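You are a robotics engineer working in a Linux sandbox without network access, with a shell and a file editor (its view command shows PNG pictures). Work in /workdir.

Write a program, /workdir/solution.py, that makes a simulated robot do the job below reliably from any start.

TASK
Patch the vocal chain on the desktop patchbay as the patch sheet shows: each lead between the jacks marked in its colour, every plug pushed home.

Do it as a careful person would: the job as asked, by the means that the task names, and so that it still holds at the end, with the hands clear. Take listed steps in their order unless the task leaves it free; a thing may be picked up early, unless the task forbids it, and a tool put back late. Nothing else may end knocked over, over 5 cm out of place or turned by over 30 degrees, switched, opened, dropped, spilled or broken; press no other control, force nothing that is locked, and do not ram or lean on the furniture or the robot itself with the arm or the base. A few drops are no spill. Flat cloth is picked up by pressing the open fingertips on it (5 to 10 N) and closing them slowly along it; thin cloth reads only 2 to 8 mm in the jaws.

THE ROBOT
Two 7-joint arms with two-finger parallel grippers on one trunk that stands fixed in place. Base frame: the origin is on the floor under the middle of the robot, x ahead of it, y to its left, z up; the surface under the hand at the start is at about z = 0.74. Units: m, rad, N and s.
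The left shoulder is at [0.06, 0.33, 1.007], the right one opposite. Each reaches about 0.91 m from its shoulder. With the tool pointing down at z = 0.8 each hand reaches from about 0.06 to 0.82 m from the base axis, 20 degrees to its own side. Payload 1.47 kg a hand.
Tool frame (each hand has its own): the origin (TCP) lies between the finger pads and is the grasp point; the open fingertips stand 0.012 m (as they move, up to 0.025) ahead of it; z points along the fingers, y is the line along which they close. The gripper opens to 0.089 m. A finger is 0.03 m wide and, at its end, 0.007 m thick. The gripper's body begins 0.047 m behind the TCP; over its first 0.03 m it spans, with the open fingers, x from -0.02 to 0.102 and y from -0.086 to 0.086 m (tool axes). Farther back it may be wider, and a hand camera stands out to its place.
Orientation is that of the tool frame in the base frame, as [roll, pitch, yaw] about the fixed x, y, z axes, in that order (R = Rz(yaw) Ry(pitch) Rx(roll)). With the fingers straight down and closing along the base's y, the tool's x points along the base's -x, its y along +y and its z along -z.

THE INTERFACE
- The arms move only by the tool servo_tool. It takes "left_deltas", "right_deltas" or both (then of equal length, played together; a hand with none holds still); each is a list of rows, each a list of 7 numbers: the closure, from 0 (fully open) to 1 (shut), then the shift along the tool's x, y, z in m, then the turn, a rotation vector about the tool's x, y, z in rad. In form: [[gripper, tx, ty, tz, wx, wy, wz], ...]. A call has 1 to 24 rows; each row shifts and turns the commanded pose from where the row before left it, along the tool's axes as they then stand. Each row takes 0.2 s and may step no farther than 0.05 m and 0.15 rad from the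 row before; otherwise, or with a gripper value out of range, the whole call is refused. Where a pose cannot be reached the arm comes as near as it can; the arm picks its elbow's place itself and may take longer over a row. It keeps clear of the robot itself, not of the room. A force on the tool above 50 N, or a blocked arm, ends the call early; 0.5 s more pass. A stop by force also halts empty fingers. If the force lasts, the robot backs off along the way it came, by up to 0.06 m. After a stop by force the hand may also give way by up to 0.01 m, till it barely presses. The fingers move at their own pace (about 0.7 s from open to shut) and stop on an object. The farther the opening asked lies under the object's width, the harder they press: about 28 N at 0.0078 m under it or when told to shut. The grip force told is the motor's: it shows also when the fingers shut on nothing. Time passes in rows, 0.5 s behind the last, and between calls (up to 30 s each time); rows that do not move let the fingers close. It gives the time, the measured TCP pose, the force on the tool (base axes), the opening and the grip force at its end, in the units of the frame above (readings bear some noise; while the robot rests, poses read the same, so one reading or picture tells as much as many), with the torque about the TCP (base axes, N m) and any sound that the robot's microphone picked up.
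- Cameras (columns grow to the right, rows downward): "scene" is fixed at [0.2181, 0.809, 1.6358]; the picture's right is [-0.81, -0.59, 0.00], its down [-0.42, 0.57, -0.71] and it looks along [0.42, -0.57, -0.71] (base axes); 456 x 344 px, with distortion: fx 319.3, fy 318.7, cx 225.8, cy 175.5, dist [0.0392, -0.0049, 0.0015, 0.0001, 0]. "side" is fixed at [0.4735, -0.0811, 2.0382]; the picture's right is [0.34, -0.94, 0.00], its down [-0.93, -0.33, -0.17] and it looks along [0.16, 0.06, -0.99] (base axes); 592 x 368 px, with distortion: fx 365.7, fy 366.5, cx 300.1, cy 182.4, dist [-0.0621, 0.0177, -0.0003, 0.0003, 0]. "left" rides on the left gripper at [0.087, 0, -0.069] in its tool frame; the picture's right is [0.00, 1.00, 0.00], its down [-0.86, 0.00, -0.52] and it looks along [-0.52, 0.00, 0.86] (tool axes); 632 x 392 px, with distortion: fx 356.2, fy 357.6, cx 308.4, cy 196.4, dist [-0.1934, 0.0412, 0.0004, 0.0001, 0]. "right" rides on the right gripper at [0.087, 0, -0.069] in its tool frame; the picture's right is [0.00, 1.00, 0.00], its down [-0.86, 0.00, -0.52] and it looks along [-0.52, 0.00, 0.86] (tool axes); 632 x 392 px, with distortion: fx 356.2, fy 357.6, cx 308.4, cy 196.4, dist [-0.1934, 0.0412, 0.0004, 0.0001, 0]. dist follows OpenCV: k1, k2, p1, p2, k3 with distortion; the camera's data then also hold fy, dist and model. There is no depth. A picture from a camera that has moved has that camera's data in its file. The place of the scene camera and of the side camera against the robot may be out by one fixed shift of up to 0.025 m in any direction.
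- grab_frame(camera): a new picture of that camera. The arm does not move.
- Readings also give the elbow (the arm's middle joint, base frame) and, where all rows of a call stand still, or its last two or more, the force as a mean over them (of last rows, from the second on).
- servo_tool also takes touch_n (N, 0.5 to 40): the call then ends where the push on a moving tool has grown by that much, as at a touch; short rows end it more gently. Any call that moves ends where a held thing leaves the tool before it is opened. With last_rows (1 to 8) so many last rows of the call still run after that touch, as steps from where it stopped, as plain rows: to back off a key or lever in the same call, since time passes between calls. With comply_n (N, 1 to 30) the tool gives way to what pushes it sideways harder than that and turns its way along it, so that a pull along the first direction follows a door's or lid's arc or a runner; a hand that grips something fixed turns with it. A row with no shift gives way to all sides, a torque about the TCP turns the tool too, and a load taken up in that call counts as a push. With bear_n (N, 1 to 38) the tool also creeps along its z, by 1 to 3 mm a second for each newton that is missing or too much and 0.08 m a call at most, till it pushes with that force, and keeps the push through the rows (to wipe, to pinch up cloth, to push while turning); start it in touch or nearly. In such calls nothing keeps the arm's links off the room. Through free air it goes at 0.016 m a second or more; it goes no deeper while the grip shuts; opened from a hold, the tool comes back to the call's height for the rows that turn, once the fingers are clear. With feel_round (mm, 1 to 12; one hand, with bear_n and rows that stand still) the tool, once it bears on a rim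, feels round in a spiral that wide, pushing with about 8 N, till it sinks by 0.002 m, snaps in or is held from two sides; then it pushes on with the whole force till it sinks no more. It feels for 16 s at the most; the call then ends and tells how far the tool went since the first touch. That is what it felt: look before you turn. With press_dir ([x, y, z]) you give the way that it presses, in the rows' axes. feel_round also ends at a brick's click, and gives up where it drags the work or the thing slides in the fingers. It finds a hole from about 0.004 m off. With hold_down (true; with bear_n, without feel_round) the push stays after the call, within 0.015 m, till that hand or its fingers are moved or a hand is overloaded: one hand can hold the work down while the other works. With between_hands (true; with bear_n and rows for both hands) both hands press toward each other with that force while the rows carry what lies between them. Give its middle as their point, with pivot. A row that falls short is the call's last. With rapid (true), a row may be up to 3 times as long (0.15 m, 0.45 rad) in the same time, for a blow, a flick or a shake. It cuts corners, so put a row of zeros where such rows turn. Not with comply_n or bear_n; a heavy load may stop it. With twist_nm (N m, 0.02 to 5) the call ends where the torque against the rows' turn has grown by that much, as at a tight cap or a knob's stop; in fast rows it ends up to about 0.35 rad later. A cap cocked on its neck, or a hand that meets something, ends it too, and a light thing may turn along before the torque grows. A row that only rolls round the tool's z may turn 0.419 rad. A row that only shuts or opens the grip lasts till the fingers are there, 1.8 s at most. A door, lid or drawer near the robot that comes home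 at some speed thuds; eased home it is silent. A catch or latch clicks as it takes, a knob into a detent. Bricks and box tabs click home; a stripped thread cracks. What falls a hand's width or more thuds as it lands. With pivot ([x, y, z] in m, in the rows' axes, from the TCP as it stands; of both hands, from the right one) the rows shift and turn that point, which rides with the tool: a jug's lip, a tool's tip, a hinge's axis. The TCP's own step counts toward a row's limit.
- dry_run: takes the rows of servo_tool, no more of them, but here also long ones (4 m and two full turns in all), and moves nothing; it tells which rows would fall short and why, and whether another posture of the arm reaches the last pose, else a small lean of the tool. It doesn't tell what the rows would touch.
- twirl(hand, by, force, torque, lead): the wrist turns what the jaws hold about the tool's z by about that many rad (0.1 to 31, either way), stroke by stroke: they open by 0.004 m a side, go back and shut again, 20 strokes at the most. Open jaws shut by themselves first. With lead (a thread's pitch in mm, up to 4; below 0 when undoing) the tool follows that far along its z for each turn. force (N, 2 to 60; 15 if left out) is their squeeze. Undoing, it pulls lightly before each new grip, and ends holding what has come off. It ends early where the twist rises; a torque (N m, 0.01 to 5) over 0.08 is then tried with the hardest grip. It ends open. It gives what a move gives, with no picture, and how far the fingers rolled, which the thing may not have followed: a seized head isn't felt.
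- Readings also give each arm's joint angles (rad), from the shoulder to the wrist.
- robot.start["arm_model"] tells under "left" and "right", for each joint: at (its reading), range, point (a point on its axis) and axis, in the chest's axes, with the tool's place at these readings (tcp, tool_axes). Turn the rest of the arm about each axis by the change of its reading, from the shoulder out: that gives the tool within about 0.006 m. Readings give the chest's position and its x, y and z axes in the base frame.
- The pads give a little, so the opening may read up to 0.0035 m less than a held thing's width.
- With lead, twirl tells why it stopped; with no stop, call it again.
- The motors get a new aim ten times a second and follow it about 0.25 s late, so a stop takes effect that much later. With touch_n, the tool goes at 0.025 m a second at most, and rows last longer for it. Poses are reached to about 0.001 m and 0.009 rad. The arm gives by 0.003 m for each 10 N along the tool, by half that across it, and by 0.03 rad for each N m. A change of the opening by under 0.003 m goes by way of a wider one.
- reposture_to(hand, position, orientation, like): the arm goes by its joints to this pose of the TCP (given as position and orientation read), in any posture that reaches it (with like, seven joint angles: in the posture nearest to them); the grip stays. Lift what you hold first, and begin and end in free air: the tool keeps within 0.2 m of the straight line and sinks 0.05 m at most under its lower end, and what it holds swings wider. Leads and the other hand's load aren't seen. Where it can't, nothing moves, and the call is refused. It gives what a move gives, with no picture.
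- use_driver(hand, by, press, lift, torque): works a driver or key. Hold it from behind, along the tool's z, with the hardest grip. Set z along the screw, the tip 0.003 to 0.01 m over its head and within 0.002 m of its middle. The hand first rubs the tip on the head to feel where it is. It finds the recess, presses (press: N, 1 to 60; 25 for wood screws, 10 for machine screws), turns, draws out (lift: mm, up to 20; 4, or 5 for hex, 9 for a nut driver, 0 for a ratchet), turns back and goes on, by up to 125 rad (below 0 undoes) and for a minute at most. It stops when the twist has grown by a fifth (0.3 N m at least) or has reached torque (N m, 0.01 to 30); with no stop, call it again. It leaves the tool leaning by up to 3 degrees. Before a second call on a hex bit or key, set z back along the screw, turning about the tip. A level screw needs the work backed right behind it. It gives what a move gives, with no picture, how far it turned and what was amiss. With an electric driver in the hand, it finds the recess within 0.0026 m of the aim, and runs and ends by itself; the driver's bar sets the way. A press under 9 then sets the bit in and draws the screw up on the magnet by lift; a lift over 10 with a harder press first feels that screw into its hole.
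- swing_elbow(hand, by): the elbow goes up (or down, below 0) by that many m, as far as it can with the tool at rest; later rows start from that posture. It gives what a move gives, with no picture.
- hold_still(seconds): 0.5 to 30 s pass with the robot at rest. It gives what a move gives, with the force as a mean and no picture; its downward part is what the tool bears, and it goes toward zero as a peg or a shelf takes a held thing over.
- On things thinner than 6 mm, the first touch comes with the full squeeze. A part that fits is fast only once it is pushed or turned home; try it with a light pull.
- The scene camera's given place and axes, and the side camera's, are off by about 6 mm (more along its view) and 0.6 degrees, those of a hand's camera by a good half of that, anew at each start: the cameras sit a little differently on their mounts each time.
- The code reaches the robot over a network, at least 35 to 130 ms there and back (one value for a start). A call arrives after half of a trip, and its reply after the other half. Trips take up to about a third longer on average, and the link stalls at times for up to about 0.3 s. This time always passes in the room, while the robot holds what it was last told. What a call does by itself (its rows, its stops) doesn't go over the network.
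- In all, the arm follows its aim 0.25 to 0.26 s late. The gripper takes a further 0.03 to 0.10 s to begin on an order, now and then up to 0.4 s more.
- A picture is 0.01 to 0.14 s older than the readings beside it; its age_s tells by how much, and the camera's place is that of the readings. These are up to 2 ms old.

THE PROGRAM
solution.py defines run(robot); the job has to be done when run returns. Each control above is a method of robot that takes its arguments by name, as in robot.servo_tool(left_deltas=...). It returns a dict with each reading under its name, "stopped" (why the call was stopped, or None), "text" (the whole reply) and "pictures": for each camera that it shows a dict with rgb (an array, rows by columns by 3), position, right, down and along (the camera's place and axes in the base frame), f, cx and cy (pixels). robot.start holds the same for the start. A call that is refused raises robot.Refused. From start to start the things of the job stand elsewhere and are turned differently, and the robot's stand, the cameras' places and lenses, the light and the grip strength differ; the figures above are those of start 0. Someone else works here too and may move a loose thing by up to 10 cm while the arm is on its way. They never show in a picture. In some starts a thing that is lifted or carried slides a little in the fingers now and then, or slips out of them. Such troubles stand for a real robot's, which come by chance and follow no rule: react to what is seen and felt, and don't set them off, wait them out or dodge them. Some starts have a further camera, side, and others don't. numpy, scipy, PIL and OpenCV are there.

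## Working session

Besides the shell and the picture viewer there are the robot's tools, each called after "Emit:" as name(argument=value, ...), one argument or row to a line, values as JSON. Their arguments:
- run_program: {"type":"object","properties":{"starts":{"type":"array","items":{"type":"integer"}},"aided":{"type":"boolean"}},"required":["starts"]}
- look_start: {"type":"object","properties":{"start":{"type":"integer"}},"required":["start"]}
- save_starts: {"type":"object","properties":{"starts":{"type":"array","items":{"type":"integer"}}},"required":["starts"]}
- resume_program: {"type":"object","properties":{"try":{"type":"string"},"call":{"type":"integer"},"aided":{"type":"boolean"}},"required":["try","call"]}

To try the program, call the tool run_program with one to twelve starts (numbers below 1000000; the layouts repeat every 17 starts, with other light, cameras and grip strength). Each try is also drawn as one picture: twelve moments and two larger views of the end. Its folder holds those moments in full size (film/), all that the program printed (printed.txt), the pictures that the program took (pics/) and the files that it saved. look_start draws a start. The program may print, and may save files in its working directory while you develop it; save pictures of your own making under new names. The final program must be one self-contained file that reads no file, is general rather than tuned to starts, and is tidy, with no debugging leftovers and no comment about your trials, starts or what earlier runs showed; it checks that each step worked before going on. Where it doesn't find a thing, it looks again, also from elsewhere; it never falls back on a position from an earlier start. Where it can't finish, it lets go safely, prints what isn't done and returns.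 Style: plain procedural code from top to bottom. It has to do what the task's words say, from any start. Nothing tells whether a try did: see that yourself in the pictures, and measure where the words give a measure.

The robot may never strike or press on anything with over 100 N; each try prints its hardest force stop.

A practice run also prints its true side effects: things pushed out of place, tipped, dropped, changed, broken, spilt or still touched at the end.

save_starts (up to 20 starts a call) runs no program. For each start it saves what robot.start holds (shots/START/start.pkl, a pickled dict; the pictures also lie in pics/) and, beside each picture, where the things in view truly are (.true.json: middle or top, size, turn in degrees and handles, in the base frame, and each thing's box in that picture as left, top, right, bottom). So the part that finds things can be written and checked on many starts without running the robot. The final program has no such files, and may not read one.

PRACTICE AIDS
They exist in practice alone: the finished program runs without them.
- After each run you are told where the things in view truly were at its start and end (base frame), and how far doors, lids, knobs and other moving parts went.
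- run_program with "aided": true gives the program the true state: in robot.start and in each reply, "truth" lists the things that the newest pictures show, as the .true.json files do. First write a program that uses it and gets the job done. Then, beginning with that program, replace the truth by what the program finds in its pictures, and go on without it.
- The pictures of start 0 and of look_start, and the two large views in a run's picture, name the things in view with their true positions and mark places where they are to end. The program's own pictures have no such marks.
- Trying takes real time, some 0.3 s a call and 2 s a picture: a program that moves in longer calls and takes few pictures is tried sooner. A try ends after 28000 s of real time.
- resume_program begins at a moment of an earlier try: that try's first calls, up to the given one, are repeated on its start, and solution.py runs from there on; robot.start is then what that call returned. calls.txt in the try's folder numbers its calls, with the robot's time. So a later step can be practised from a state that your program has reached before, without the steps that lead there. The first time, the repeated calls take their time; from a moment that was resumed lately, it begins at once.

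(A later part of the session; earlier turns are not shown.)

```bash
cd /workdir && cat src/40_plug.py src/60_survey.py
```

```text
# ---------------------------------------------------------------- plugs in pictures

def colour_images(view, name):
    """Where a picture shows a lead's colour (0 or 1), and how strongly."""
    if name not in view:
        rgb = view['rgb'] / S['white'][view['hand']]
        colour = S['colours'][name]
        hue, saturation = hue_and_saturation(view['soft'] / S['white'][view['hand']])
        own_hue, own_saturation = hue_and_saturation(colour)
        mask = (np.abs(wrap(hue - own_hue)) < rad(22)) & (saturation > own_saturation - 0.27) & (rgb.max(2) > 12)
        strength = rgb @ unit(colour - colour.mean())
        view[name] = mask.astype(np.float32), cv2.GaussianBlur(strength.astype(np.float32), (0, 0), 0.6)
    return view[name]


def plug_likeness(view, name, centres, axes):
    """How well the colour fills barrel and cone, and spares flanks and pin, for each of many plug poses."""
    parts = [(1.0, np.linspace(-0.014, 0.014, 8), [-0.0055, -0.002, 0.002, 0.0055]),
             (0.4, [-0.019, -0.022, -0.025, -0.028], [-0.001, 0.001]),
             (-0.5, np.linspace(-0.014, 0.014, 4), [-0.0092, 0.0092]),
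             (-0.4, [-0.022, -0.026], [-0.0065, 0.0065]),
             (-0.6, [0.022, 0.026, 0.032, 0.04], [-0.003, 0.0, 0.003])]
    weight, along, across = np.array([(w / len(s) / len(t), a, b) for w, s, t in parts for a in s for b in t]).T
    sideways = np.cross(axes, centres - camera_pose(view)[0])
    sideways /= np.linalg.norm(sideways, axis=1, keepdims=True) + 1e-9
    points = centres[:, None] + along[:, None] * axes[:, None] + across[:, None] * sideways[:, None]
    return sample(colour_images(view, name)[0], project(view, points)) @ weight / 1.4


def plug_points(view, centre, axis, spots):
    """Base coordinates of spots that are given as [along the plug, sideways, toward the camera]."""
    sideways = unit(np.cross(axis, centre - camera_pose(view)[0]))
    return centre + spots @ np.array([axis, sideways, np.cross(axis, sideways)])


def body_outline(slope):
    """Spots on the outline of barrel and cone, each with its outward direction [tipward, sideways].

    The slope is the cosine between the plug's axis and the line of sight."""
    spots = [(s, k * BARREL, 0, 0, k) for s in np.linspace(-0.013, 0.013, 9) for k in (-1, 1)]
    spots += [(s, k * r, 0, 0, k) for s, r in ((-0.021, 0.0039), (-0.024, 0.0034)) for k in (-1, 1)]
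    front = (0.001, 0.0025, 0.004, 0.005) if slope > -0.1 else (0.0042, 0.0052)
    for end, offsets in ((1, front), (-1, (0.005, 0.0056))):
        for offset in offsets:
            rise = np.sqrt(0.0066 ** 2 - offset ** 2)
            spots += [(end * BARREL_HALF, k * offset, end * np.sign(slope) * rise, end, k * offset / rise * abs(slope))
                      for k in (-1, 1)]
    return np.array(spots)


def pin_outline(slope):
    spots = [(s, k * PIN, 0, 0, k) for s in (0.03, 0.035, 0.04) for k in (-1, 1)]
    for a in rad([-30, -15, 0, 15, 30]):
        spots.append((TIP - PIN + PIN * np.cos(a) * np.sqrt(1 - slope ** 2), PIN * np.sin(a), PIN * np.cos(a) * slope,
                      np.cos(a), np.sin(a)))
    return np.array(spots)


def outline_edges(view, name, centre, axis, window, pin):
    """The edges next to the outline of a plug's body or pin: spots, edge pixels, normals, and how many were sought."""
    ray = unit(centre + pin * TIP * axis - camera_pose(view)[0])
    spots = (pin_outline if pin else body_outline)(axis @ ray)
    points = plug_points(view, centre, axis, spots[:, :3])
    steps = spots[:, 3:] @ np.array([unit(axis - ray * (axis @ ray)), unit(np.cross(axis, ray))])
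    pixels = project(view, points)
    normals = project(view, points + 0.001 * steps / np.linalg.norm(steps, axis=1, keepdims=True)) - pixels
    reach = np.clip(1000 * window * np.linalg.norm(normals, axis=1).mean(), 2.5, 20)
    normals /= np.linalg.norm(normals, axis=1, keepdims=True) + 1e-9
    offsets = np.linspace(-reach, reach, 2 * int(2 * reach) + 1)
    probes = pixels[:, None] + offsets[:, None] * normals[:, None]
    mask, strength = colour_images(view, name)
    if pin:
        shades = np.log(sample(view['soft'], probes) + 8)
        change = np.gradient(shades, offsets, axis=1)
        tint = change - change.mean(2, keepdims=True)
        edge = 60 * np.sqrt(change.mean(2) ** 2 + 4 * np.sum(tint ** 2, axis=2))
        allowed = (offsets > -0.5 * reach) | (spots[:, 3:4] > 0)
    else:
        edge = -np.gradient(sample(strength, probes), offsets, axis=1)
        allowed = sample(mask, probes - 2.0 * normals[:, None]) > 0.5
    index = np.argmax(edge * allowed * np.exp(-0.5 * (offsets / reach) ** 2), axis=1)
    height = (edge * allowed)[np.arange(len(index)), index]
    good = (height > max(0.8, 0.15 * np.percentile(height, 75))) & (index > 0) & (index < len(offsets) - 1)
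    good &= in_picture(view, probes).all(1)
    shift = np.interp(peak_offset(edge, index), np.arange(len(offsets)), offsets) + (0 if pin else EDGE_BLEED)
    return spots[good, :3], (pixels + shift[:, None] * normals)[good], normals[good], len(spots)


def fit_plug(views, name, centre, axis, prior, with_pin=True):
    """Plug pose that fits the edges in the pictures and the prior, with the share of edges that agree."""
    agree = 0.0
    for stage, window in enumerate((0.004, 0.003, 0.003, 0.002, 0.0015, 0.001)):
        parts = (False, True) if with_pin and stage > 1 else (False,)
        edges = [(view, *outline_edges(view, name, centre, axis, window, pin)) for view in views for pin in parts]
        count = sum(len(edge[1]) for edge in edges)
        if count < 10:
            return centre, axis, 0.0
        across = np.linalg.svd(axis[None])[2][1:]

        def misfit(p):
            c, a = centre + p[:3], unit(axis + p[3:5] @ across)
            errors = [np.sum((project(view, plug_points(view, c, a, spots)) - pixels) * normals, axis=1) - p[5]
                      for view, spots, pixels, normals, _ in edges]
            return np.r_[np.concatenate(errors) / 0.5, p[5] / 0.15, prior(c, a)]

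        fit = least_squares(misfit, np.zeros(6), loss='soft_l1', x_scale=[0.001] * 3 + [0.03] * 2 + [1], ftol=1e-4)
        centre, axis = centre + fit.x[:3], unit(axis + fit.x[3:5] @ across)
        agree = np.sum(np.abs(fit.fun[:count]) < 2.5) / sum(edge[4] for edge in edges)
    return centre, axis, agree


def lowest_point(centre, axis):
    rim = centre[2] - BARREL_HALF * abs(axis[2]) - BARREL * np.hypot(axis[0], axis[1])
    return min(rim, centre[2] + (TIP - PIN) * axis[2] - PIN)


def resting_on(z, spread):
    """Prior for a plug that touches a level surface."""
    return lambda centre, axis: [(lowest_point(centre, axis) - z) / spread, axis[2] / 0.15]


def on_sheet(view, pixels):
    """Whether pixels show the patch sheet, whose colour swatches look like plugs."""
    position, axes = camera_pose(view)
    sheet = S['sheet']
    start, rays = (position - sheet['centre']) @ sheet['frame'], straighten(view, pixels) @ axes.T @ sheet['frame']
    hit = start - rays * (start[2] / np.minimum(rays[:, 2:], -1e-6))
    return (np.abs(hit[:, 0]) < PAPER_HALF) & (hit[:, 1] > PAPER_BOTTOM + 0.005) & (hit[:, 1] < PAPER_TOP)


def spot_plugs(view, name):
    """The loose plugs of one colour in a picture, best first, as (centre, axis, likeness)."""
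    position, axes = camera_pose(view)
    depth = cv2.distanceTransform(cv2.medianBlur(colour_images(view, name)[0].astype(np.uint8), 3), cv2.DIST_L2, 5)
    rows, cols = np.nonzero((depth >= 2.5) & (depth >= cv2.dilate(depth, np.ones((5, 5), np.uint8))))
    if not len(rows):
        return []
    pixels = np.column_stack([cols, rows])
    rays = straighten(view, pixels) @ axes.T
    rays[:, 2] = np.minimum(rays[:, 2], -1e-3)
    low, high = (position + rays * ((z + BARREL - position[2]) / rays[:, 2:]) for z in (TABLE + 0.002, S['panel']))
    over_bay = np.all(np.abs(in_bay(high)[:, :2]) < BAY_HALF + 0.005, axis=1)
    points = np.where(over_bay[:, None], high, low)
    radius = depth[rows, cols] * ((points - position) @ axes[:, 2]) / view['f'][0]
    likely = (radius > 0.0045) & (radius < 0.013) & ~on_sheet(view, pixels) & (np.linalg.norm(points - position, axis=1) < 0.8)
    yaws, pitches, shifts = (m.ravel() for m in np.meshgrid(rad(np.arange(0, 360, 6)), rad([0, 30, 55]),
                                                            np.linspace(-0.012, 0.012, 9)))
    trial_axes = np.column_stack([np.cos(yaws) * np.cos(pitches), np.sin(yaws) * np.cos(pitches), -np.sin(pitches)])
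    found, tried = [], []
    for i in sorted(np.flatnonzero(likely), key=lambda i: abs(radius[i] - BARREL))[:60]:
        if any(np.linalg.norm(points[i] - other) < 0.008 for other in tried):
            continue
        tried.append(points[i])
        lift = np.maximum(0, (TIP - PIN) * np.sin(pitches) + PIN - BARREL)
        centres = points[i] + (lift / rays[i, 2])[:, None] * rays[i] + shifts[:, None] * trial_axes
        score = plug_likeness(view, name, centres, trial_axes) - 0.08 * pitches
        best = np.argmax(score)
        if score[best] > 0.55:
            found.append((centres[best], trial_axes[best], score[best]))
    found.sort(key=lambda plug: -plug[2])
    return [plug for k, plug in enumerate(found)
            if all(np.linalg.norm(project(view, plug[0]) - project(view, other[0]))
                   > 0.013 * view['f'][0] / np.linalg.norm(plug[0] - position) for other in found[:k])]


def plug_between_fingers(view, name, expected=None, surface=None, with_pin=True):
    """Centre and axis, in tool axes, of the plug in the jaws; None if it does not show there.

    It is looked for near the expected pose, if there is one, and may be known to rest on a surface."""
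    origin, frame = view['tool']
    x, z, angle = (m.ravel() for m in np.meshgrid(np.arange(-0.03, 0.031, 0.002), np.arange(-0.006, 0.043, 0.003),
                                                  rad(np.arange(-30, 121, 10))))
    centres = origin + np.column_stack([x, 0 * x, z]) @ frame.T
    axes = np.column_stack([np.sin(angle), 0 * x, np.cos(angle)]) @ frame.T
    score = plug_likeness(view, name, centres, axes)
    if expected is not None:
        near_centre, near_axis = origin + frame @ expected[0], frame @ expected[1]
        score -= 4 * np.linalg.norm(centres - near_centre, axis=1) + 0.2 * np.linalg.norm(axes - near_axis, axis=1)
    if surface is not None:
        score -= 10 * np.abs(centres[:, 2] - BARREL - surface) + 0.2 * np.abs(axes[:, 2])

    def prior(centre, axis):
        terms = [(centre - origin) @ frame[:, 1] / 0.002, axis @ frame[:, 1] / 0.1]
        if expected is not None:
            terms += [*(centre - near_centre) / 0.002, *(axis - near_axis) / 0.05]
        if surface is not None:
            terms += resting_on(surface, 0.0003)(centre, axis)
        return terms

    best = np.argmax(score)
    centre, axis, agree = fit_plug([view], name, centres[best], axes[best], prior, with_pin)
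    if agree < 0.55 or plug_likeness(view, name, centre[None], axis[None])[0] < 0.55:
        return None
    return (centre - origin) @ frame, axis @ frame


# ---------------------------------------------------------------- finding things

def find_bay():
    """Look over the desk until the patchbay shows, and note its rough pose."""
    for x, y, distance in ((0.56, 0.0, 0.38), (0.5, 0.2, 0.42), (0.5, -0.2, 0.42), (0.66, 0.0, 0.45), (0.4, 0.0, 0.38)):
        for hand in sorted(HANDS, key=lambda h: -SIDE[h] * y):
            view = look(hand, (x, y, S['panel']), np.pi, rad(-5), distance)
            score, bay = search_bay(view, (x, y), 0.25) if view else (0, None)
            found = fit_bay(view, bay) if score > 6 else None
            if found and (len(found[1]) > 10 or S['filled']):
                S['bay'] = found[0]
                return
    raise RuntimeError('the patchbay was not found')


def survey_bay(hand):
    """Sightings of the rings from several sides, each with the bay pose that it gives."""
    sightings = []
    for yaw, tilt, distance in ((-180, -15, 0.27), (-145, 10, 0.28), (-90, 60, 0.3), (-10, 45, 0.27)):
        view = look(hand, S['bay'][:3], rad(yaw) * SIDE[hand], rad(tilt), distance)
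        score, bay = search_bay(view, S['bay'], 0.15) if view else (0, None)
        found = fit_bay(view, bay) if score > 8 else None
        if found:
            S['bay'] = found[0]
            sightings.append((view, *found))
    return sightings


def find_sheet(hand):
    """Read the sheet with this hand's camera, which also learns the light's white from it."""
    ahead = S['bay'][:3] + [0.26, 0, 0.13]
    for y, tilt, distance in ((0, -45, 0.47), (0.1, -35, 0.5), (-0.1, -35, 0.5), (0, -25, 0.55), (0.25, -40, 0.5),
                              (-0.25, -40, 0.5)):
        view = look(hand, ahead + [0, y, 0], np.pi, rad(tilt), distance)
        sheet = read_sheet(view) if view else None
        if sheet:
            S['sheet'], S['white'][hand] = sheet, sheet['white']
            return {name: sorted(marks) for name, marks in sheet['marks'].items()}
    raise RuntimeError('the patch sheet could not be read')


def survey():
    """Locate the bay, calibrate both hand cameras on it, and return the jacks of each colour on the sheet."""
    for hand in HANDS:
        park(hand)
    find_bay()
    for _ in range(3):
        sightings, plans = [], []
        for hand in HANDS:
            plans.append(find_sheet(hand))
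            sightings += survey_bay(hand)
        unmoved = [(view, places, pixels) for view, bay, places, pixels in sightings
                   if np.linalg.norm(bay[:2] - S['bay'][:2]) < 0.015]
        if plans[0] == plans[1] and all(sum(view['hand'] == hand for view, *_ in unmoved) >= 2 for hand in HANDS):
            bay, mounts, misfit = calibrate(unmoved, S['bay'])
            if misfit < 0.8:
                S['bay'], S['mount'], S['panel'] = bay, mounts, bay[2]
                S['colours'] = {name: np.mean(list(marks.values()), 0) for name, marks in S['sheet']['marks'].items()}
                return plans[0]
    raise RuntimeError('the pictures of the patchbay and the sheet do not agree')


def bay_in_place(view):
    """Whether a picture leaves the bay where it is thought to be; a steep one also refreshes its pose."""
    found = fit_bay(view, S['bay'])
    count = len(found[1]) if found else 0
    if count < 5:
        score, bay = search_bay(view, S['bay'], 0.15)
        elsewhere = fit_bay(view, bay) if score > 3 else None
        if elsewhere and len(elsewhere[1]) >= count + 3:
            return False
    if count >= 5 and unit(camera_pose(view)[0] - S['bay'][:3])[2] > 0.7:
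        S['bay'] = found[0]
    corners = [JACKS['output', 1], JACKS['input', 6]]
    return count < 5 or np.linalg.norm(on_bay(corners, found[0]) - on_bay(corners), axis=1).max() < 0.004


def anchors(name):
    """Where a lead is plugged in."""
    return [on_bay(JACKS[jack]) for jack, colour in S['filled'].items() if colour == name]


def loose_plugs(view, name):
    """The plugs of one colour that a picture shows lying about, as (centre, axis)."""
    plugs = []
    for centre, axis, likeness in spot_plugs(view, name):
        surface = S['panel'] if np.all(np.abs(in_bay(centre)[:2]) < BAY_HALF) and centre[2] > S['panel'] else TABLE
        slope = axis[2]

        def prior(c, a):
            gap = lowest_point(c, a) - surface
            return [gap / (0.003 if gap > 0 else 0.0005), (a[2] - slope) / 0.1]

        centre, axis, agree = fit_plug([view], name, centre, axis, prior, with_pin=False)
        seated = any(np.linalg.norm(project(view, centre) - project(view, anchor + HOME * UP))
                     < 0.016 * view['f'][0] / np.linalg.norm(centre - view['position']) for anchor in anchors(name))
        if likeness > 0.68 and agree > 0.55 and not seated:
            plugs.append((centre, axis))
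    return plugs


def search_plugs(name):
    """Look for the loose plugs of a colour: first where they were last, then all over the desk."""
    places = [(0.6, 0.52), (0.6, -0.52), (0.42, 0.0), (0.42, 0.28), (0.42, -0.28), (0.62, 0.2), (0.62, -0.2), (0.7, 0.0)]
    if name in S['last seen']:
        last = S['last seen'][name][:2]
        places = [tuple(last)] + sorted(places, key=lambda place: np.linalg.norm(place - last))
    places = [place for place in places if all(np.linalg.norm(place - anchor[:2]) < 0.45 for anchor in anchors(name))]
    for turned in (False, True):
        for x, y in places:
            for hand in sorted(HANDS, key=lambda h: abs(pose(h)[0][1] - y)):
                if turned:
                    yaw, tilt = azimuth(hand, (x, y)), rad(50)
                elif abs(y) > 0.35:
                    yaw, tilt = azimuth(hand, (x, y)), rad(31)
                else:
                    yaw, tilt = rad(-160) * SIDE[hand], rad(10)
                view = look(hand, (x, y, TABLE), yaw, tilt, 0.38) if SIDE[hand] * y > -0.3 else None
                if view:
                    if not bay_in_place(view):
                        raise RuntimeError('the patchbay has moved')
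                    for colour in S['colours'].keys() - S['last seen'].keys():
                        for centre, _ in loose_plugs(view, colour):
                            S['last seen'][colour] = centre
                    plugs = loose_plugs(view, name)
                    if plugs:
                        return plugs
                    break
    raise RuntimeError(f'no loose {name} plug was found')
```

```bash
cd /workdir && cat src/20_bay.py src/30_sheet.py; cat dev/tail.py dev/x4.py; cat tmp/L.sh tmp/pics.py tmp/ana.py tmp/hov.py tmp/lib.py
```

```text
# ---------------------------------------------------------------- the patchbay

def ring_map(view, grid, step):
    """How much each place of the grid looks like a light ring on a dark panel, from 0 to 1."""
    pixels = project(view, grid)
    flat = sample(cv2.GaussianBlur(view['grey'], (0, 0), 0.7), pixels)
    reach = int(0.014 / step) + 1
    x, y = np.mgrid[-reach:reach + 1, -reach:reach + 1] * step
    radius, sector = np.hypot(x, y), np.floor(np.arctan2(y, x) / (np.pi / 4) + 0.5) % 8
    contrast = []
    for k in range(8):
        inner = (sector == k) & (radius > 0.0045) & (radius < RING - 0.0005)
        outer = (sector == k) & (radius > RING + 0.001) & (radius < 0.0135)
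        contrast.append(cv2.filter2D(flat, -1, (inner / inner.sum() - outer / outer.sum()).astype(np.float32)))
    score = np.clip(np.sort(contrast, axis=0)[1:5].mean(0) / 0.6, 0, 1)
    return (score * in_picture(view, pixels, 8)).astype(np.float32)


def search_bay(view, centre, reach):
    """Rough pose of the two rows of jacks that best explains the rings in one picture."""
    step = 0.0015
    grid = plane_grid(centre, (reach + 0.13, reach + 0.13), step, S['panel'])
    rings = cv2.dilate(ring_map(view, grid, step), np.ones((3, 3), np.uint8))
    rings = cv2.GaussianBlur(rings, (0, 0), 0.8)
    border = int(0.125 / step)
    inner = np.array(rings.shape) - 2 * border
    best = (0.0, None)
    for yaw in rad(np.arange(-150, -29, 1.0)):
        shifts = np.round(on_bay(list(JACKS.values()), np.array([0, 0, 0, yaw]))[:, :2] / step).astype(int) + border
        total = sum(rings[i:i + inner[0], j:j + inner[1]] for i, j in shifts)
        i, j = np.unravel_index(np.argmax(total), total.shape)
        if total[i, j] > best[0]:
            best = (total[i, j], np.r_[grid[i + border, j + border], yaw])
    return best


def ring_centre(view, guess):
    """Middle of the ring near guess, from its outer edge; None where too little of it shows."""
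    angles = np.linspace(0, 2 * np.pi, 32, endpoint=False)
    spokes = np.column_stack([np.cos(angles), np.sin(angles), 0 * angles])
    bright = np.exp(view['grey'])
    centre = np.array(guess)
    for window in (0.004, 0.002, 0.0015):
        radii = np.linspace(RING - window, RING + window, 17)
        pixels = project(view, centre + spokes[:, None] * radii[:, None])
        profile = sample(bright, pixels, 1.0)
        fall = -np.gradient(profile, axis=1)
        found = np.interp(peak_offset(fall, fall.argmax(1)), np.arange(17), radii)
        seen = (profile[:, :6].max(1) > 1.35 * profile[:, -4:].mean(1)) & in_picture(view, pixels).all(1)
        use = seen
        for limit in (0.002, 0.001, 0.0006):
            if use.sum() < 14:
                return None
            shift = np.linalg.lstsq(spokes[use, :2], found[use] - RING, rcond=None)[0]
            use = seen & (np.abs(found - RING - spokes[:, :2] @ shift) < limit)
        centre[:2] += shift
    return centre if use.sum() >= 20 else None


def ring_pixels(view, bay):
    """The panel places and the pixels of the rings that show well."""
    centres = {jack: ring_centre(view, on_bay(place, bay)) for jack, place in JACKS.items()}
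    seen = [jack for jack in JACKS if centres[jack] is not None]
    if not seen:
        return np.zeros((0, 2)), np.zeros((0, 2))
    return np.array([JACKS[jack] for jack in seen]), project(view, np.array([centres[jack] for jack in seen]))


def fit_bay(view, guess):
    """Pose of the bay from the rings of one picture, with these rings; None if they do not fit."""
    bay = np.array(guess)
    for _ in range(2):
        places, pixels = ring_pixels(view, bay)
        if len(places) < 3:
            return None
        fit = least_squares(lambda p: (project(view, on_bay(places, np.insert(p, 2, bay[2]))) - pixels).ravel(),
                            np.delete(bay, 2), loss='soft_l1', x_scale=[0.001, 0.001, 0.01])
        bay = np.insert(fit.x, 2, bay[2])
    good = np.linalg.norm(fit.fun.reshape(-1, 2), axis=1) < 4
    return (bay, places[good], pixels[good]) if good.sum() >= 3 else None


def calibrate(sightings, bay):
    """Bay pose and camera mounts that fit all sightings of the rings; returns the misfit in pixels."""
    spread = np.tile([0.003] * 3 + [0.006] * 3, 2)

    def misfit(p):
        mounts = dict(zip(HANDS, p[4:].reshape(2, 6)))
        errors = [project(view, on_bay(places, p[:4]), mounts[view['hand']]) - pixels
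                  for view, places, pixels in sightings]
        return np.r_[np.concatenate(errors).ravel() / 0.4, p[4:] / spread, (p[2] - TABLE - BAY_HEIGHT) / 0.004]

    fit = least_squares(misfit, np.r_[bay, np.zeros(12)], loss='soft_l1', x_scale=0.003)
    return fit.x[:4], dict(zip(HANDS, fit.x[4:].reshape(2, 6))), 0.4 * np.sqrt(np.mean(fit.fun[:-13] ** 2))


# ---------------------------------------------------------------- the patch sheet

def dark_quads(view):
    """Corners, as rays in the camera's axes, of the dark four-sided fields in a picture."""
    value = cv2.GaussianBlur(view['rgb'], (0, 0), 0.8).max(2)
    for level in np.percentile(value, 98) * np.array([0.5, 0.4, 0.6, 0.3]):
        dark = cv2.morphologyEx((value < level).astype(np.uint8), cv2.MORPH_OPEN, np.ones((5, 5), np.uint8))
        for contour in cv2.findContours(dark, cv2.RETR_LIST, cv2.CHAIN_APPROX_NONE)[0]:
            if 4000 < cv2.contourArea(contour) < 90000:
                outline = straighten(view, contour[:, 0])[:, :2].astype(np.float32)
                quad = cv2.approxPolyN(cv2.convexHull(outline), 4).reshape(-1, 2)
                if len(quad) == 4 and cv2.contourArea(outline) > 0.88 * cv2.contourArea(quad):
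                    yield np.column_stack([quad, np.ones(4)])


def hue_and_saturation(rgb):
    hsv = cv2.cvtColor(np.asarray(rgb, np.float32).reshape(-1, 1, 3), cv2.COLOR_RGB2HSV)
    return rad(hsv[:, 0, 0]).reshape(np.shape(rgb)[:-1]), hsv[:, 0, 1].reshape(np.shape(rgb)[:-1])


def read_sheet(view):
    """The sheet's pose, the white of its paper and, for each colour, its marks and jacks; None if unreadable."""
    position, axes = camera_pose(view)
    corners = np.array([[-1, 1, 0], [1, 1, 0], [1, -1, 0], [-1, -1, 0]]) * np.r_[BAY_HALF, 0] * DIAGRAM_SCALE
    for quad in dark_quads(view):
        rays = np.array([unit(axes @ ray) for ray in quad])
        by_height = np.argsort(-rays[:, 2])
        order = sorted(by_height[:2], key=lambda i: -rays[i, 1]) + sorted(by_height[2:], key=lambda i: rays[i, 1])
        _, rotation, shift = cv2.solvePnP(corners, np.ascontiguousarray(quad[order, :2]), np.eye(3), None,
                                          flags=cv2.SOLVEPNP_SQPNP)
        centre, frame = position + axes @ shift.ravel(), axes @ turn(rotation.ravel())

        def colour_at(place, half):
            patch = plane_grid(place, (half, half), half / 3, 0.0) + [half / 6, half / 6, 0]
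            return np.median(sample(view['rgb'], project(view, centre + patch @ frame.T)), axis=(0, 1))

        edge = BAY_HALF[0] * DIAGRAM_SCALE + 0.014
        white = np.median([colour_at((x, y), 0.004) for x in (-edge, edge) for y in (-0.05, 0, 0.05)], axis=0)
        marks = {}
        for jack, place in JACKS.items():
            colour = colour_at(place * DIAGRAM_SCALE, 0.004) / np.maximum(white, 1)
            hue, saturation = hue_and_saturation(colour)
            if saturation > 0.35 and colour.max() > 0.3:
                name = min(HUES, key=lambda n: abs(wrap(hue - rad(HUES[n]))))
                marks.setdefault(name, {})[jack] = colour
        if marks and all(sorted(row for row, _ in jacks) == ['input', 'output'] for jacks in marks.values()):
            return {'centre': centre, 'frame': frame, 'white': white / white.mean(), 'marks': marks}
    return None


# ---- development only
import traceback as _tb, time as _time
_log = open('log.txt', 'w')
_depth = [0]
def _fmt(x):
    if isinstance(x, np.ndarray): return '[' + ' '.join('%.4g' % round(v, 4) for v in x.ravel()[:9]) + ']'
    if isinstance(x, (float, np.floating)): return '%.4g' % x
    if isinstance(x, dict): return 'view' if 'rgb' in x else '{' + ','.join(map(str, list(x)[:6])) + '}'
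    if isinstance(x, (list, tuple)): return '(' + ', '.join(_fmt(v) for v in x[:6]) + ')'
    return str(x)
def _say(*a):
    print('%6.1f #%d' % (S['reading']['t'], _count[0]), '  ' * _depth[0], *a, file=_log, flush=True)
_count = [0]
def _wrap(n):
    f = globals()[n]
    def g(*a, **k):
        _say('>', n, _fmt(a)); _depth[0] += 1; t0 = _time.process_time()
        try: r = f(*a, **k)
        except Exception as e:
            _depth[0] -= 1; _say('!', n, repr(e)); raise
        _depth[0] -= 1
        if r is not None: _say('<', n, _fmt(r), 'cpu %.1f' % (_time.process_time() - t0))
        return r
    globals()[n] = g
def _quiet(n):
    f = globals()[n]
    def g(*a, **k):
        r = f(*a, **k); _say('=', n, _fmt([x for x in a if not isinstance(x, dict)]), '->', _fmt(r)); return r
    globals()[n] = g
_call = call
def call(control, **a):
    _count[0] += 1
    try: r = _call(control, **a)
    except Exception as e:
        _say('REFUSED', control, str(e)[:150]); raise
    h = a.get('hand') or ('left' if 'left_deltas' in a else 'right' if 'right_deltas' in a else None)
    if h:
        R = S['reading']
        _say('.', control[:5], h[0], len(a.get(h + '_deltas', [])), {k: v for k, v in a.items() if k in ('touch_n', 'bear_n')} or '', _fmt(pose(h)[0]), _fmt(np.degrees(yaw_and_tilt(h)).round()), 'F', R[h + '_ft_force'], 'w', R[h + '_grip_width'], 'q', _fmt(np.round(R[h + '_joint angles'], 1)), r or '', R['text'].split('\n')[-1][:200] if 'bear_n' in a else '')
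    return r
def _grab(c):
    _count[0] += 1
    r = S['robot'].grab_frame(camera=c)
    T = ['%s %s %d/%d' % (t['name'][0], _fmt(np.array(t['centre'])), t['yaw'], t['tilt']) for t in r.get('truth', []) if ('plug' in t['name'] and t['name'].split()[0] == S.get('dev name')) or 'bay' in t['name']]
    o, R = as_view(c, r['pictures'][c])['tool']
    near = [(np.array(t['centre']) - o) @ R for t in r.get('truth', []) if 'plug' in t['name'] and np.linalg.norm(t['centre'] - o) < 0.045]
    _say('pic', c, ' | '.join(T), *(['intool'] + [_fmt(n) for n in near] if near else []))
    S.setdefault('dev truth', {})[_count[0]] = r.get('truth', [])
    S.setdefault('dev state', {})[_count[0]] = {k: __import__('copy').deepcopy(S[k]) for k in ('bay', 'filled', 'last seen', 'laid out', 'opening', 'holding', 'panel') if k in S}
    return r['pictures'][c]
def picture(hand): return as_view(hand, _grab(hand))
for _n in 'survey find_bay find_sheet survey_bay search_plugs straddle lay_out plan_take take insert press_home let_go patch unplug sweep inspect'.split() + globals().get('_EXTRA', []):
    if _n in globals(): _wrap(_n)
for _n in 'calibrate bay_in_place jack_yaw best_order loose_plugs plug_between_fingers seat_height cables_near'.split():
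    if _n in globals(): _quiet(_n)
_patch = patch
def patch(name, *a):
    S['dev name'] = name
    return _patch(name, *a)
_run = run
def run(robot):
    try: _run(robot)
    except Exception:
        print(_tb.format_exc()[-900:])
    import pickle
    pickle.dump({k: v for k, v in S.items() if k not in ('robot', 'reading')}, open('state.pkl', 'wb'))
def restore(robot, path, n=None):
    import pickle
    S.update(pickle.load(open(path, 'rb'))); S.update(robot=robot, reading=robot.start)
    if n: S.update(S['dev state'][max(k for k in S['dev state'] if k <= n)]); _count[0] = n
    call('hold_still', seconds=0.5)
def run(robot):
    restore(robot, '/workdir/runs/013_start3/state.pkl', 185)
    S['dev name']='purple'; h='left'; S['opening'][h]=0.0; jack=('output',4)
    held=(np.array([-0.007,0,0.0252]),np.array([0.4836,0.0262,0.8748]))
    p0,R=pose(h); yaw,tilt=yaw_and_tilt(h)
    def rep(tag):
        r=S['reading']; picture(h); z=[t['centre'][2] for t in S['dev truth'][_count[0]] if 'purple patch plug' in t['name'] and t['centre'][0]>0.55]
        print(tag,'tip %.1f'%(1000*tip_height(h,held)),z,_fmt(pose(h)[0]),r[h+'_ft_force'],jaw_width(h),(r['stopped'] or '')[:30])
    def bear(n,rows=5,**k):
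        call('servo_tool', left_deltas=[[1,0,0,0,0,0,0]]*rows, bear_n=n, press_dir=(-UP@pose(h)[1]).tolist(),**k); _say(S['reading']['text'][:300])
    def pull():
        for k in range(6):
            follow(h,[(pose(h)[0]+0.005*UP,R)]*3); _say('pull')
            if tip_height(h,held)>-0.012: break
        settle(h,p0,yaw,tilt); rep('pulled')
    rep('start')
    feel(h,p0-0.022*UP,R,10,step=0.002); rep('touch12')
    release(h,NARROW); top=tip_height(h,held)+TIP+BARREL_HALF
    glide(h,(pose(h)[0]+0.03*UP,yaw,tilt),on_shoulder(jack,yaw,top+0.006),step=0.015); settle(h,*on_shoulder(jack,yaw,top+0.006))
    set_jaws(h,COLLAR); pos,_,t=on_shoulder(jack,yaw,0)
    H=lambda: print('height %.1f'%(1000*(pose(h)[0][2]-pos[2])),end=' ')
    feel(h,pos+0.02*UP,orient(yaw,t),4,step=0.001); H(); rep('touch')
    set_jaws(h,0.0); H(); rep('shut')
    for n in (15,22,28): bear(n,comply_n=2); H(); rep('bear%d'%n)
    bear(4); H(); rep('bear4')
    set_jaws(h,NARROW); rep('open')
#!/bin/bash
# L.sh run from to
awk -v a=$2 -v b=$3 '{n=substr($2,2)+0; if (n>=a && n<=b) print}' /workdir/runs/$1/log.txt | sed -e 's/the force on the tool changed by as much as was asked.*/TOUCH/' -e 's/ | d \[.*\] -[0-9]*\/0//' | cut -c1-${4:-210}
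import sys,glob,re,os,cv2,numpy as np
def files(run):
    d=glob.glob('/workdir/runs/%s*'%run)[0] if '_' not in run else '/workdir/runs/'+run
    ns=[int(re.search(r'#(\d+)',l).group(1)) for l in open(d+'/log.txt') if re.match(r'\s*[\d.]+ #\d+\s+pic ',l)]
    fs=sorted([f for f in glob.glob(d+'/pics/*.png') if not os.path.basename(f).startswith('000')],key=lambda f:int(os.path.basename(f).split('_')[0]))
    return dict(zip(ns,fs[-len(ns):]))
if __name__=='__main__':
    nc=int(sys.argv[1]); ims=[]; run=None
    for a in sys.argv[2:]:
        if a.startswith('r'): run=a[1:]; F=files(run); continue
        n=min(F,key=lambda k:abs(k-int(a))); im=cv2.imread(F[n])
        c=np.zeros((392,632,3),np.uint8); s=min(392/im.shape[0],632/im.shape[1]); im=cv2.resize(im,None,fx=s,fy=s); c[:im.shape[0],:im.shape[1]]=im[:392,:632]
        c=(255*(c/255.)**0.75).astype(np.uint8); cv2.putText(c,'%s #%d %s'%(run,n,os.path.basename(F[n])[:-4]),(5,18),0,0.55,(0,255,255),1); ims.append(c)
    while len(ims)%nc: ims.append(np.zeros_like(ims[0]))
    cv2.imwrite('/workdir/tmp/g.png',np.vstack([np.hstack(ims[i:i+nc]) for i in range(0,len(ims),nc)]))
import re,sys,glob,numpy as np
def vec(s): return np.array([float(x) for x in s.split()])
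for d in sorted(glob.glob('/workdir/runs/%s*'%sys.argv[1])):
    L=open(d+'/log.txt').read().split('\n'); tr=None; out=[]; ins=False
    for l in L:
        if ' pic ' in l:
            m=re.search(r'intool \[(.*?)\]',l); tr=vec(m.group(1)) if m else None
            if tr is not None:
                ps=[(vec(a),int(t)) for a,t in re.findall(r'[a-ce-z] \[(.*?)\] -?\d+/(\d+)',l)]
                p=min(ps,key=lambda p:np.linalg.norm(p[0]-tcp))
                out.append('#%s (%.0f %.0f %.0f) t%d'%(re.search(r'#(\d+)',l).group(1),*tr*1000,p[1]))
        m=re.search(r'\. \w+ [lr] \d+ (\{.*\})? ?\[(.*?)\]',l)
        if m: tcp=vec(m.group(2))
        m=re.search(r'plug_between_fingers \((\w+)\) -> (.*)',l)
        if m and out:
            v=re.findall(r'\[(.*?)\]',m.group(2))
            out[-1]+=' None' if not v else ' a%.0f'%np.degrees(np.arctan2(*vec(v[1])[[0,2]]))
        if '> insert' in l: out=out[-1:]
        if "'bear_n': 10" in l: out.append('FEEL')
        if '< insert' in l or '! insert' in l: print(d[-7:],' | '.join(out))
exec(open('/workdir/tmp/lib.py').read())
import re
sys.path.insert(0,'/workdir/tmp'); from pics import files
def vec(s): return np.array([float(x) for x in s.split()])
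def use_run(run,n=None):
    st=pickle.load(open(f'/workdir/runs/{run}/state.pkl','rb')); S.clear(); S.update(st)
    if n: S.update(S['dev state'][max(k for k in S['dev state'] if k<=n)])
def carries(run):
    F=files(run); out=[]; cur=None
    for l in open(f'/workdir/runs/{run}/log.txt'):
        n=int(re.search(r'#(\d+)',l).group(1)) if '#' in l else 0
        m=re.search(r'> insert \((\w+), (\w+), \((\w+), (\d)\), \(\[(.*?)\], \[(.*?)\]',l)
        if m: cur=dict(run=run,hand=m.group(1),name=m.group(2),jack=(m.group(3),int(m.group(4))),held=(vec(m.group(5)),unit(vec(m.group(6)))),take=n,pics=[]); out.append(cur)
        elif cur and ' pic ' in l: cur['pics'].append(n)
        elif '< insert' in l or '! insert' in l: cur=None
    for c in out: c['F']=F
    return out
RUNS=['013_start0','013_start14','013_start3','013_start9']
if __name__=='__main__':
    tiles=[]
    for run in RUNS[:1]+RUNS[3:]:
        use_run(run)
        for c in carries(run)[::2]:
            for n in [c['take']]+c['pics'][:2]:
                v=load(c['F'][n]); o,R=v['tool']; im=show(v,3); im=(255*(im/255)**0.7).astype(np.uint8)
                draw_plug(im,v,o+R@c['held'][0],R@c['held'][1],3)
                tiles.append(im[3*155:3*392,3*285:3*335])
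    cv2.imwrite('/workdir/tmp/g.png',np.vstack([np.hstack(tiles[:12]),np.hstack(tiles[12:24])]))
import glob,pickle,json,time,sys,os
src=''.join(open(f).read() for f in sorted(glob.glob('/workdir/src/[0-9]*.py')))
exec(compile(src,'solution','exec'))
def load(fn):
    j=json.load(open(fn[:-4]+'.json')); j['rgb']=cv2.imread(fn[:-4]+'.png')[...,::-1].copy()
    return as_view('left' if 'left' in os.path.basename(fn) else 'right',j)
STARTS=[0,5,7,9,10,13,14,16]
def survey(s):
    L=pickle.load(open(f'/workdir/runs/007_start{s}/log.pkl','rb'))
    for l in L: l['view']=as_view(l['hand'],l['cam'])
    return L
def reset():
    S.update(mount={h:np.zeros(6) for h in HANDS},panel=0.794)
def use_sheet(hand,r):
    S.setdefault('white',{})[hand]=r['white']; S['sheet']=r
    S['colours']={n:np.mean(list(m.values()),0) for n,m in r['marks'].items()}
def draw_plug(im,v,c,a,k=1,col=(0,255,255)):
    o=camera_pose(v)[0]; sp=np.vstack([body_outline(a@unit(c-o)),pin_outline(a@unit(c+TIP*a-o))])[:,:3]
    for p in project(v,plug_points(v,c,a,sp)): cv2.circle(im,tuple(np.round(((p+0.5)*k-0.5)*8).astype(int)),8,col,-1,cv2.LINE_AA,3)
def show(v,k=1): return cv2.resize(np.ascontiguousarray((255*(v['rgb']/255)**0.75).astype(np.uint8)[...,::-1]),None,fx=k,fy=k,interpolation=cv2.INTER_CUBIC)
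```

```bash
cd /workdir && python tmp/ana.py 013; ls runs/013_start0; ls runs/013_start0/film; cat runs/013_start0/printed.txt
```

```text
_start0 #96 (-2 -0 31) t87 a26 | #98 (-3 -0 31) t1 a29 | #100 (-3 0 31) t2 a28 | #107 (-2 -1 30) t1
_start0 #195 (-3 1 31) t90 a30 | #197 (-2 0 31) t1 None | #199 (-3 -0 30) t1 a31 | #206 (-3 0 31) t1
_start0 #255 (-5 0 31) t87 a26 | #257 (-5 -0 30) t2 None | #259 (-4 0 30) t2 None | #265 (-5 -0 30) t1
_start0 #298 (-3 -0 30) t82 a21 | #300 (-4 -0 29) t1 None | #302 (-4 -0 29) t1 None | #307 (-4 -1 29) t1
_start0 #358 (-3 0 32) t87 a25 | #360 (-3 -0 32) t1 a26 | #362 (-4 -1 31) t2 a32 | #367 (-3 -0 30) t0
_start0 #402 (-4 1 29) t78 a16 | #404 (-4 -0 29) t2 a17 | #406 (-4 -1 29) t2 a16 | #413 (-3 -0 28) t0
_start0 #479 (-5 0 31) t87 a26 | #481 (-5 -0 31) t2 a31 | #483 (-5 -0 31) t2 a26 | #487 (-5 -0 30) t2 a-23 | FEEL | #491 (-6 -0 31) t1
_start0 #524 (-2 -0 32) t83 a22 | #526 (-2 0 32) t1 None | #528 (-2 -0 32) t1 None | #535 (-2 -0 32) t0
start14 #95 (-4 0 32) t87 a26 | #97 (-4 0 32) t2 a31 | #99 (-4 -1 31) t2 a29 | #104 (-4 0 32) t1
start14 #214 (-5 -0 31) t86 a25 | #216 (-4 0 30) t1 a28 | #218 (-5 0 30) t1 a26 | #224 (-3 1 30) t1
start14 #260 (-4 1 30) t89 a29 | #262 (-4 0 30) t2 a31 | #264 (-4 -0 31) t2 a30 | #270 (-4 0 30) t1
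start14 #321 (-3 -0 32) t85 a24 | #323 (-4 -0 32) t2 a26 | #325 (-4 0 32) t2 a25 | #331 (-3 -0 32) t1
start14 #458 (-3 -1 33) t90 a29 | #460 (-4 0 34) t2 a32 | #462 (-4 -1 33) t2 a29 | #469 (-1 -1 32) t1
start14 #522 (-3 -0 31) t87 a26 | #524 (-3 -0 30) t2 a26 | #526 (-3 0 30) t2 a27 | #531 (-3 -0 31) t2 a36 | FEEL | #535 (-2 0 31) t1
start14 #611 (-3 -1 31) t82 a21 | #613 (-4 0 31) t2 a22 | #615 (-4 0 31) t1 a21 | #618 (-3 0 31) t2 None | FEEL | #622 (-3 -0 30) t1
_start3 #95 (-3 0 32) t86 a26 | #97 (-3 0 32) t2 a33 | #99 (-4 0 33) t1 a28 | #105 (-4 1 30) t1
_start3 #177 (-3 1 34) t90 a29 | #179 (-3 -0 34) t2 a32 | #181 (-3 0 34) t2 a31 | #188 (-3 0 34) t1
_start3 #235 (-3 0 31) t86 a25 | #237 (-3 0 31) t2 None | #239 (-3 -0 31) t2 a27 | #244 (-3 -0 31) t1
_start3 #323 (-2 1 32) t82 a21 | #325 (-2 1 32) t2 None | #327 (-3 1 32) t2 a17 | #332 (-2 -1 31) t1
_start3 #379 (-2 0 33) t86 a25 | #381 (-3 0 32) t2 a28 | #383 (-2 -0 32) t2 a26 | #390 (-3 1 32) t1
_start3 #423 (-1 0 31) t79 a18 | #425 (-1 -0 31) t2 a19 | #427 (-1 0 32) t2 a-5 | #431 (-2 -0 31) t2 a7 | FEEL | #435 (-1 1 31) t1
_start3 #486 (-4 0 32) t87 a25 | #488 (-5 -0 32) t2 a27 | #490 (-5 0 32) t2 a27 | #495 (-5 -0 31) t0
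_start3 #571 (-2 -0 34) t85 a24 | #573 (-2 -0 33) t2 a25 | #575 (-3 1 33) t1 a26 | #582 (-2 -0 32) t1
_start9 #94 (-3 -0 35) t86 a25 | #96 (-3 0 34) t2 a33 | #98 (-3 1 34) t2 a34 | #105 (-3 0 34) t1
_start9 #177 (-4 0 30) t87 a25 | #179 (-5 0 31) t2 a26 | #181 (-4 -0 30) t1 a27 | #188 (-4 0 30) t1
_start9 #234 (-3 -0 32) t82 a21 | #236 (-3 0 32) t5 a26 | #238 (-1 1 30) t15 a29 | #243 (-1 0 29) t20 a31 | FEEL
_start9 #272 (-3 -0 33) t90 a29 | #274 (-3 0 33) t2 a32 | #276 (-2 -0 27) t17 a53 | #281 (-2 -0 27) t17 a31 | FEEL | #285 (19 -7 38) t51
_start9 #381 (-2 -0 32) t88 a26 | #383 (-1 1 32) t9 a35 | #385 (-2 1 32) t9 a35 | #390 (-2 1 31) t8 a33 | FEEL | #394 (3 5 26) t90
_start9 #438 (-3 -0 34) t90 a29 | #440 (-5 0 33) t2 a30 | #442 (-4 -0 34) t2 a37 | #449 (-4 1 33) t1
_start9 #516 (-5 0 31) t87 a25 | #518 (-6 0 31) t2 a30 | #520 (-6 0 31) t1 a26 | #526 (-6 1 31) t1
_start9 #604 (-2 -1 33) t90 a28 | #606 (-3 -0 32) t2 a35 | #608 (-4 0 32) t1 a30 | #615 (-3 -0 32) t1
calls.txt
film
film.png
log.txt
pics
printed.txt
solution.py
state.pkl
00_0s.png
01_33s.png
02_55s.png
03_92s.png
04_137s.png
05_199s.png
06_249s.png
07_352s.png
08_490s.png
09_642s.png
10_716s.png
11_813s.png
purple ('input', 6) -0.9
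the purple plug sits badly in the fingers
the left hand fell short of its aim
purple ('output', 4) -0.6
green ('input', 4) -0.9
green ('output', 2) -0.4
yellow ('input', 2) -0.9
yellow ('output', 3) -1.0
the fingers met something above the red plug
red ('input', 3) -0.4
red ('output', 1) -0.8
```

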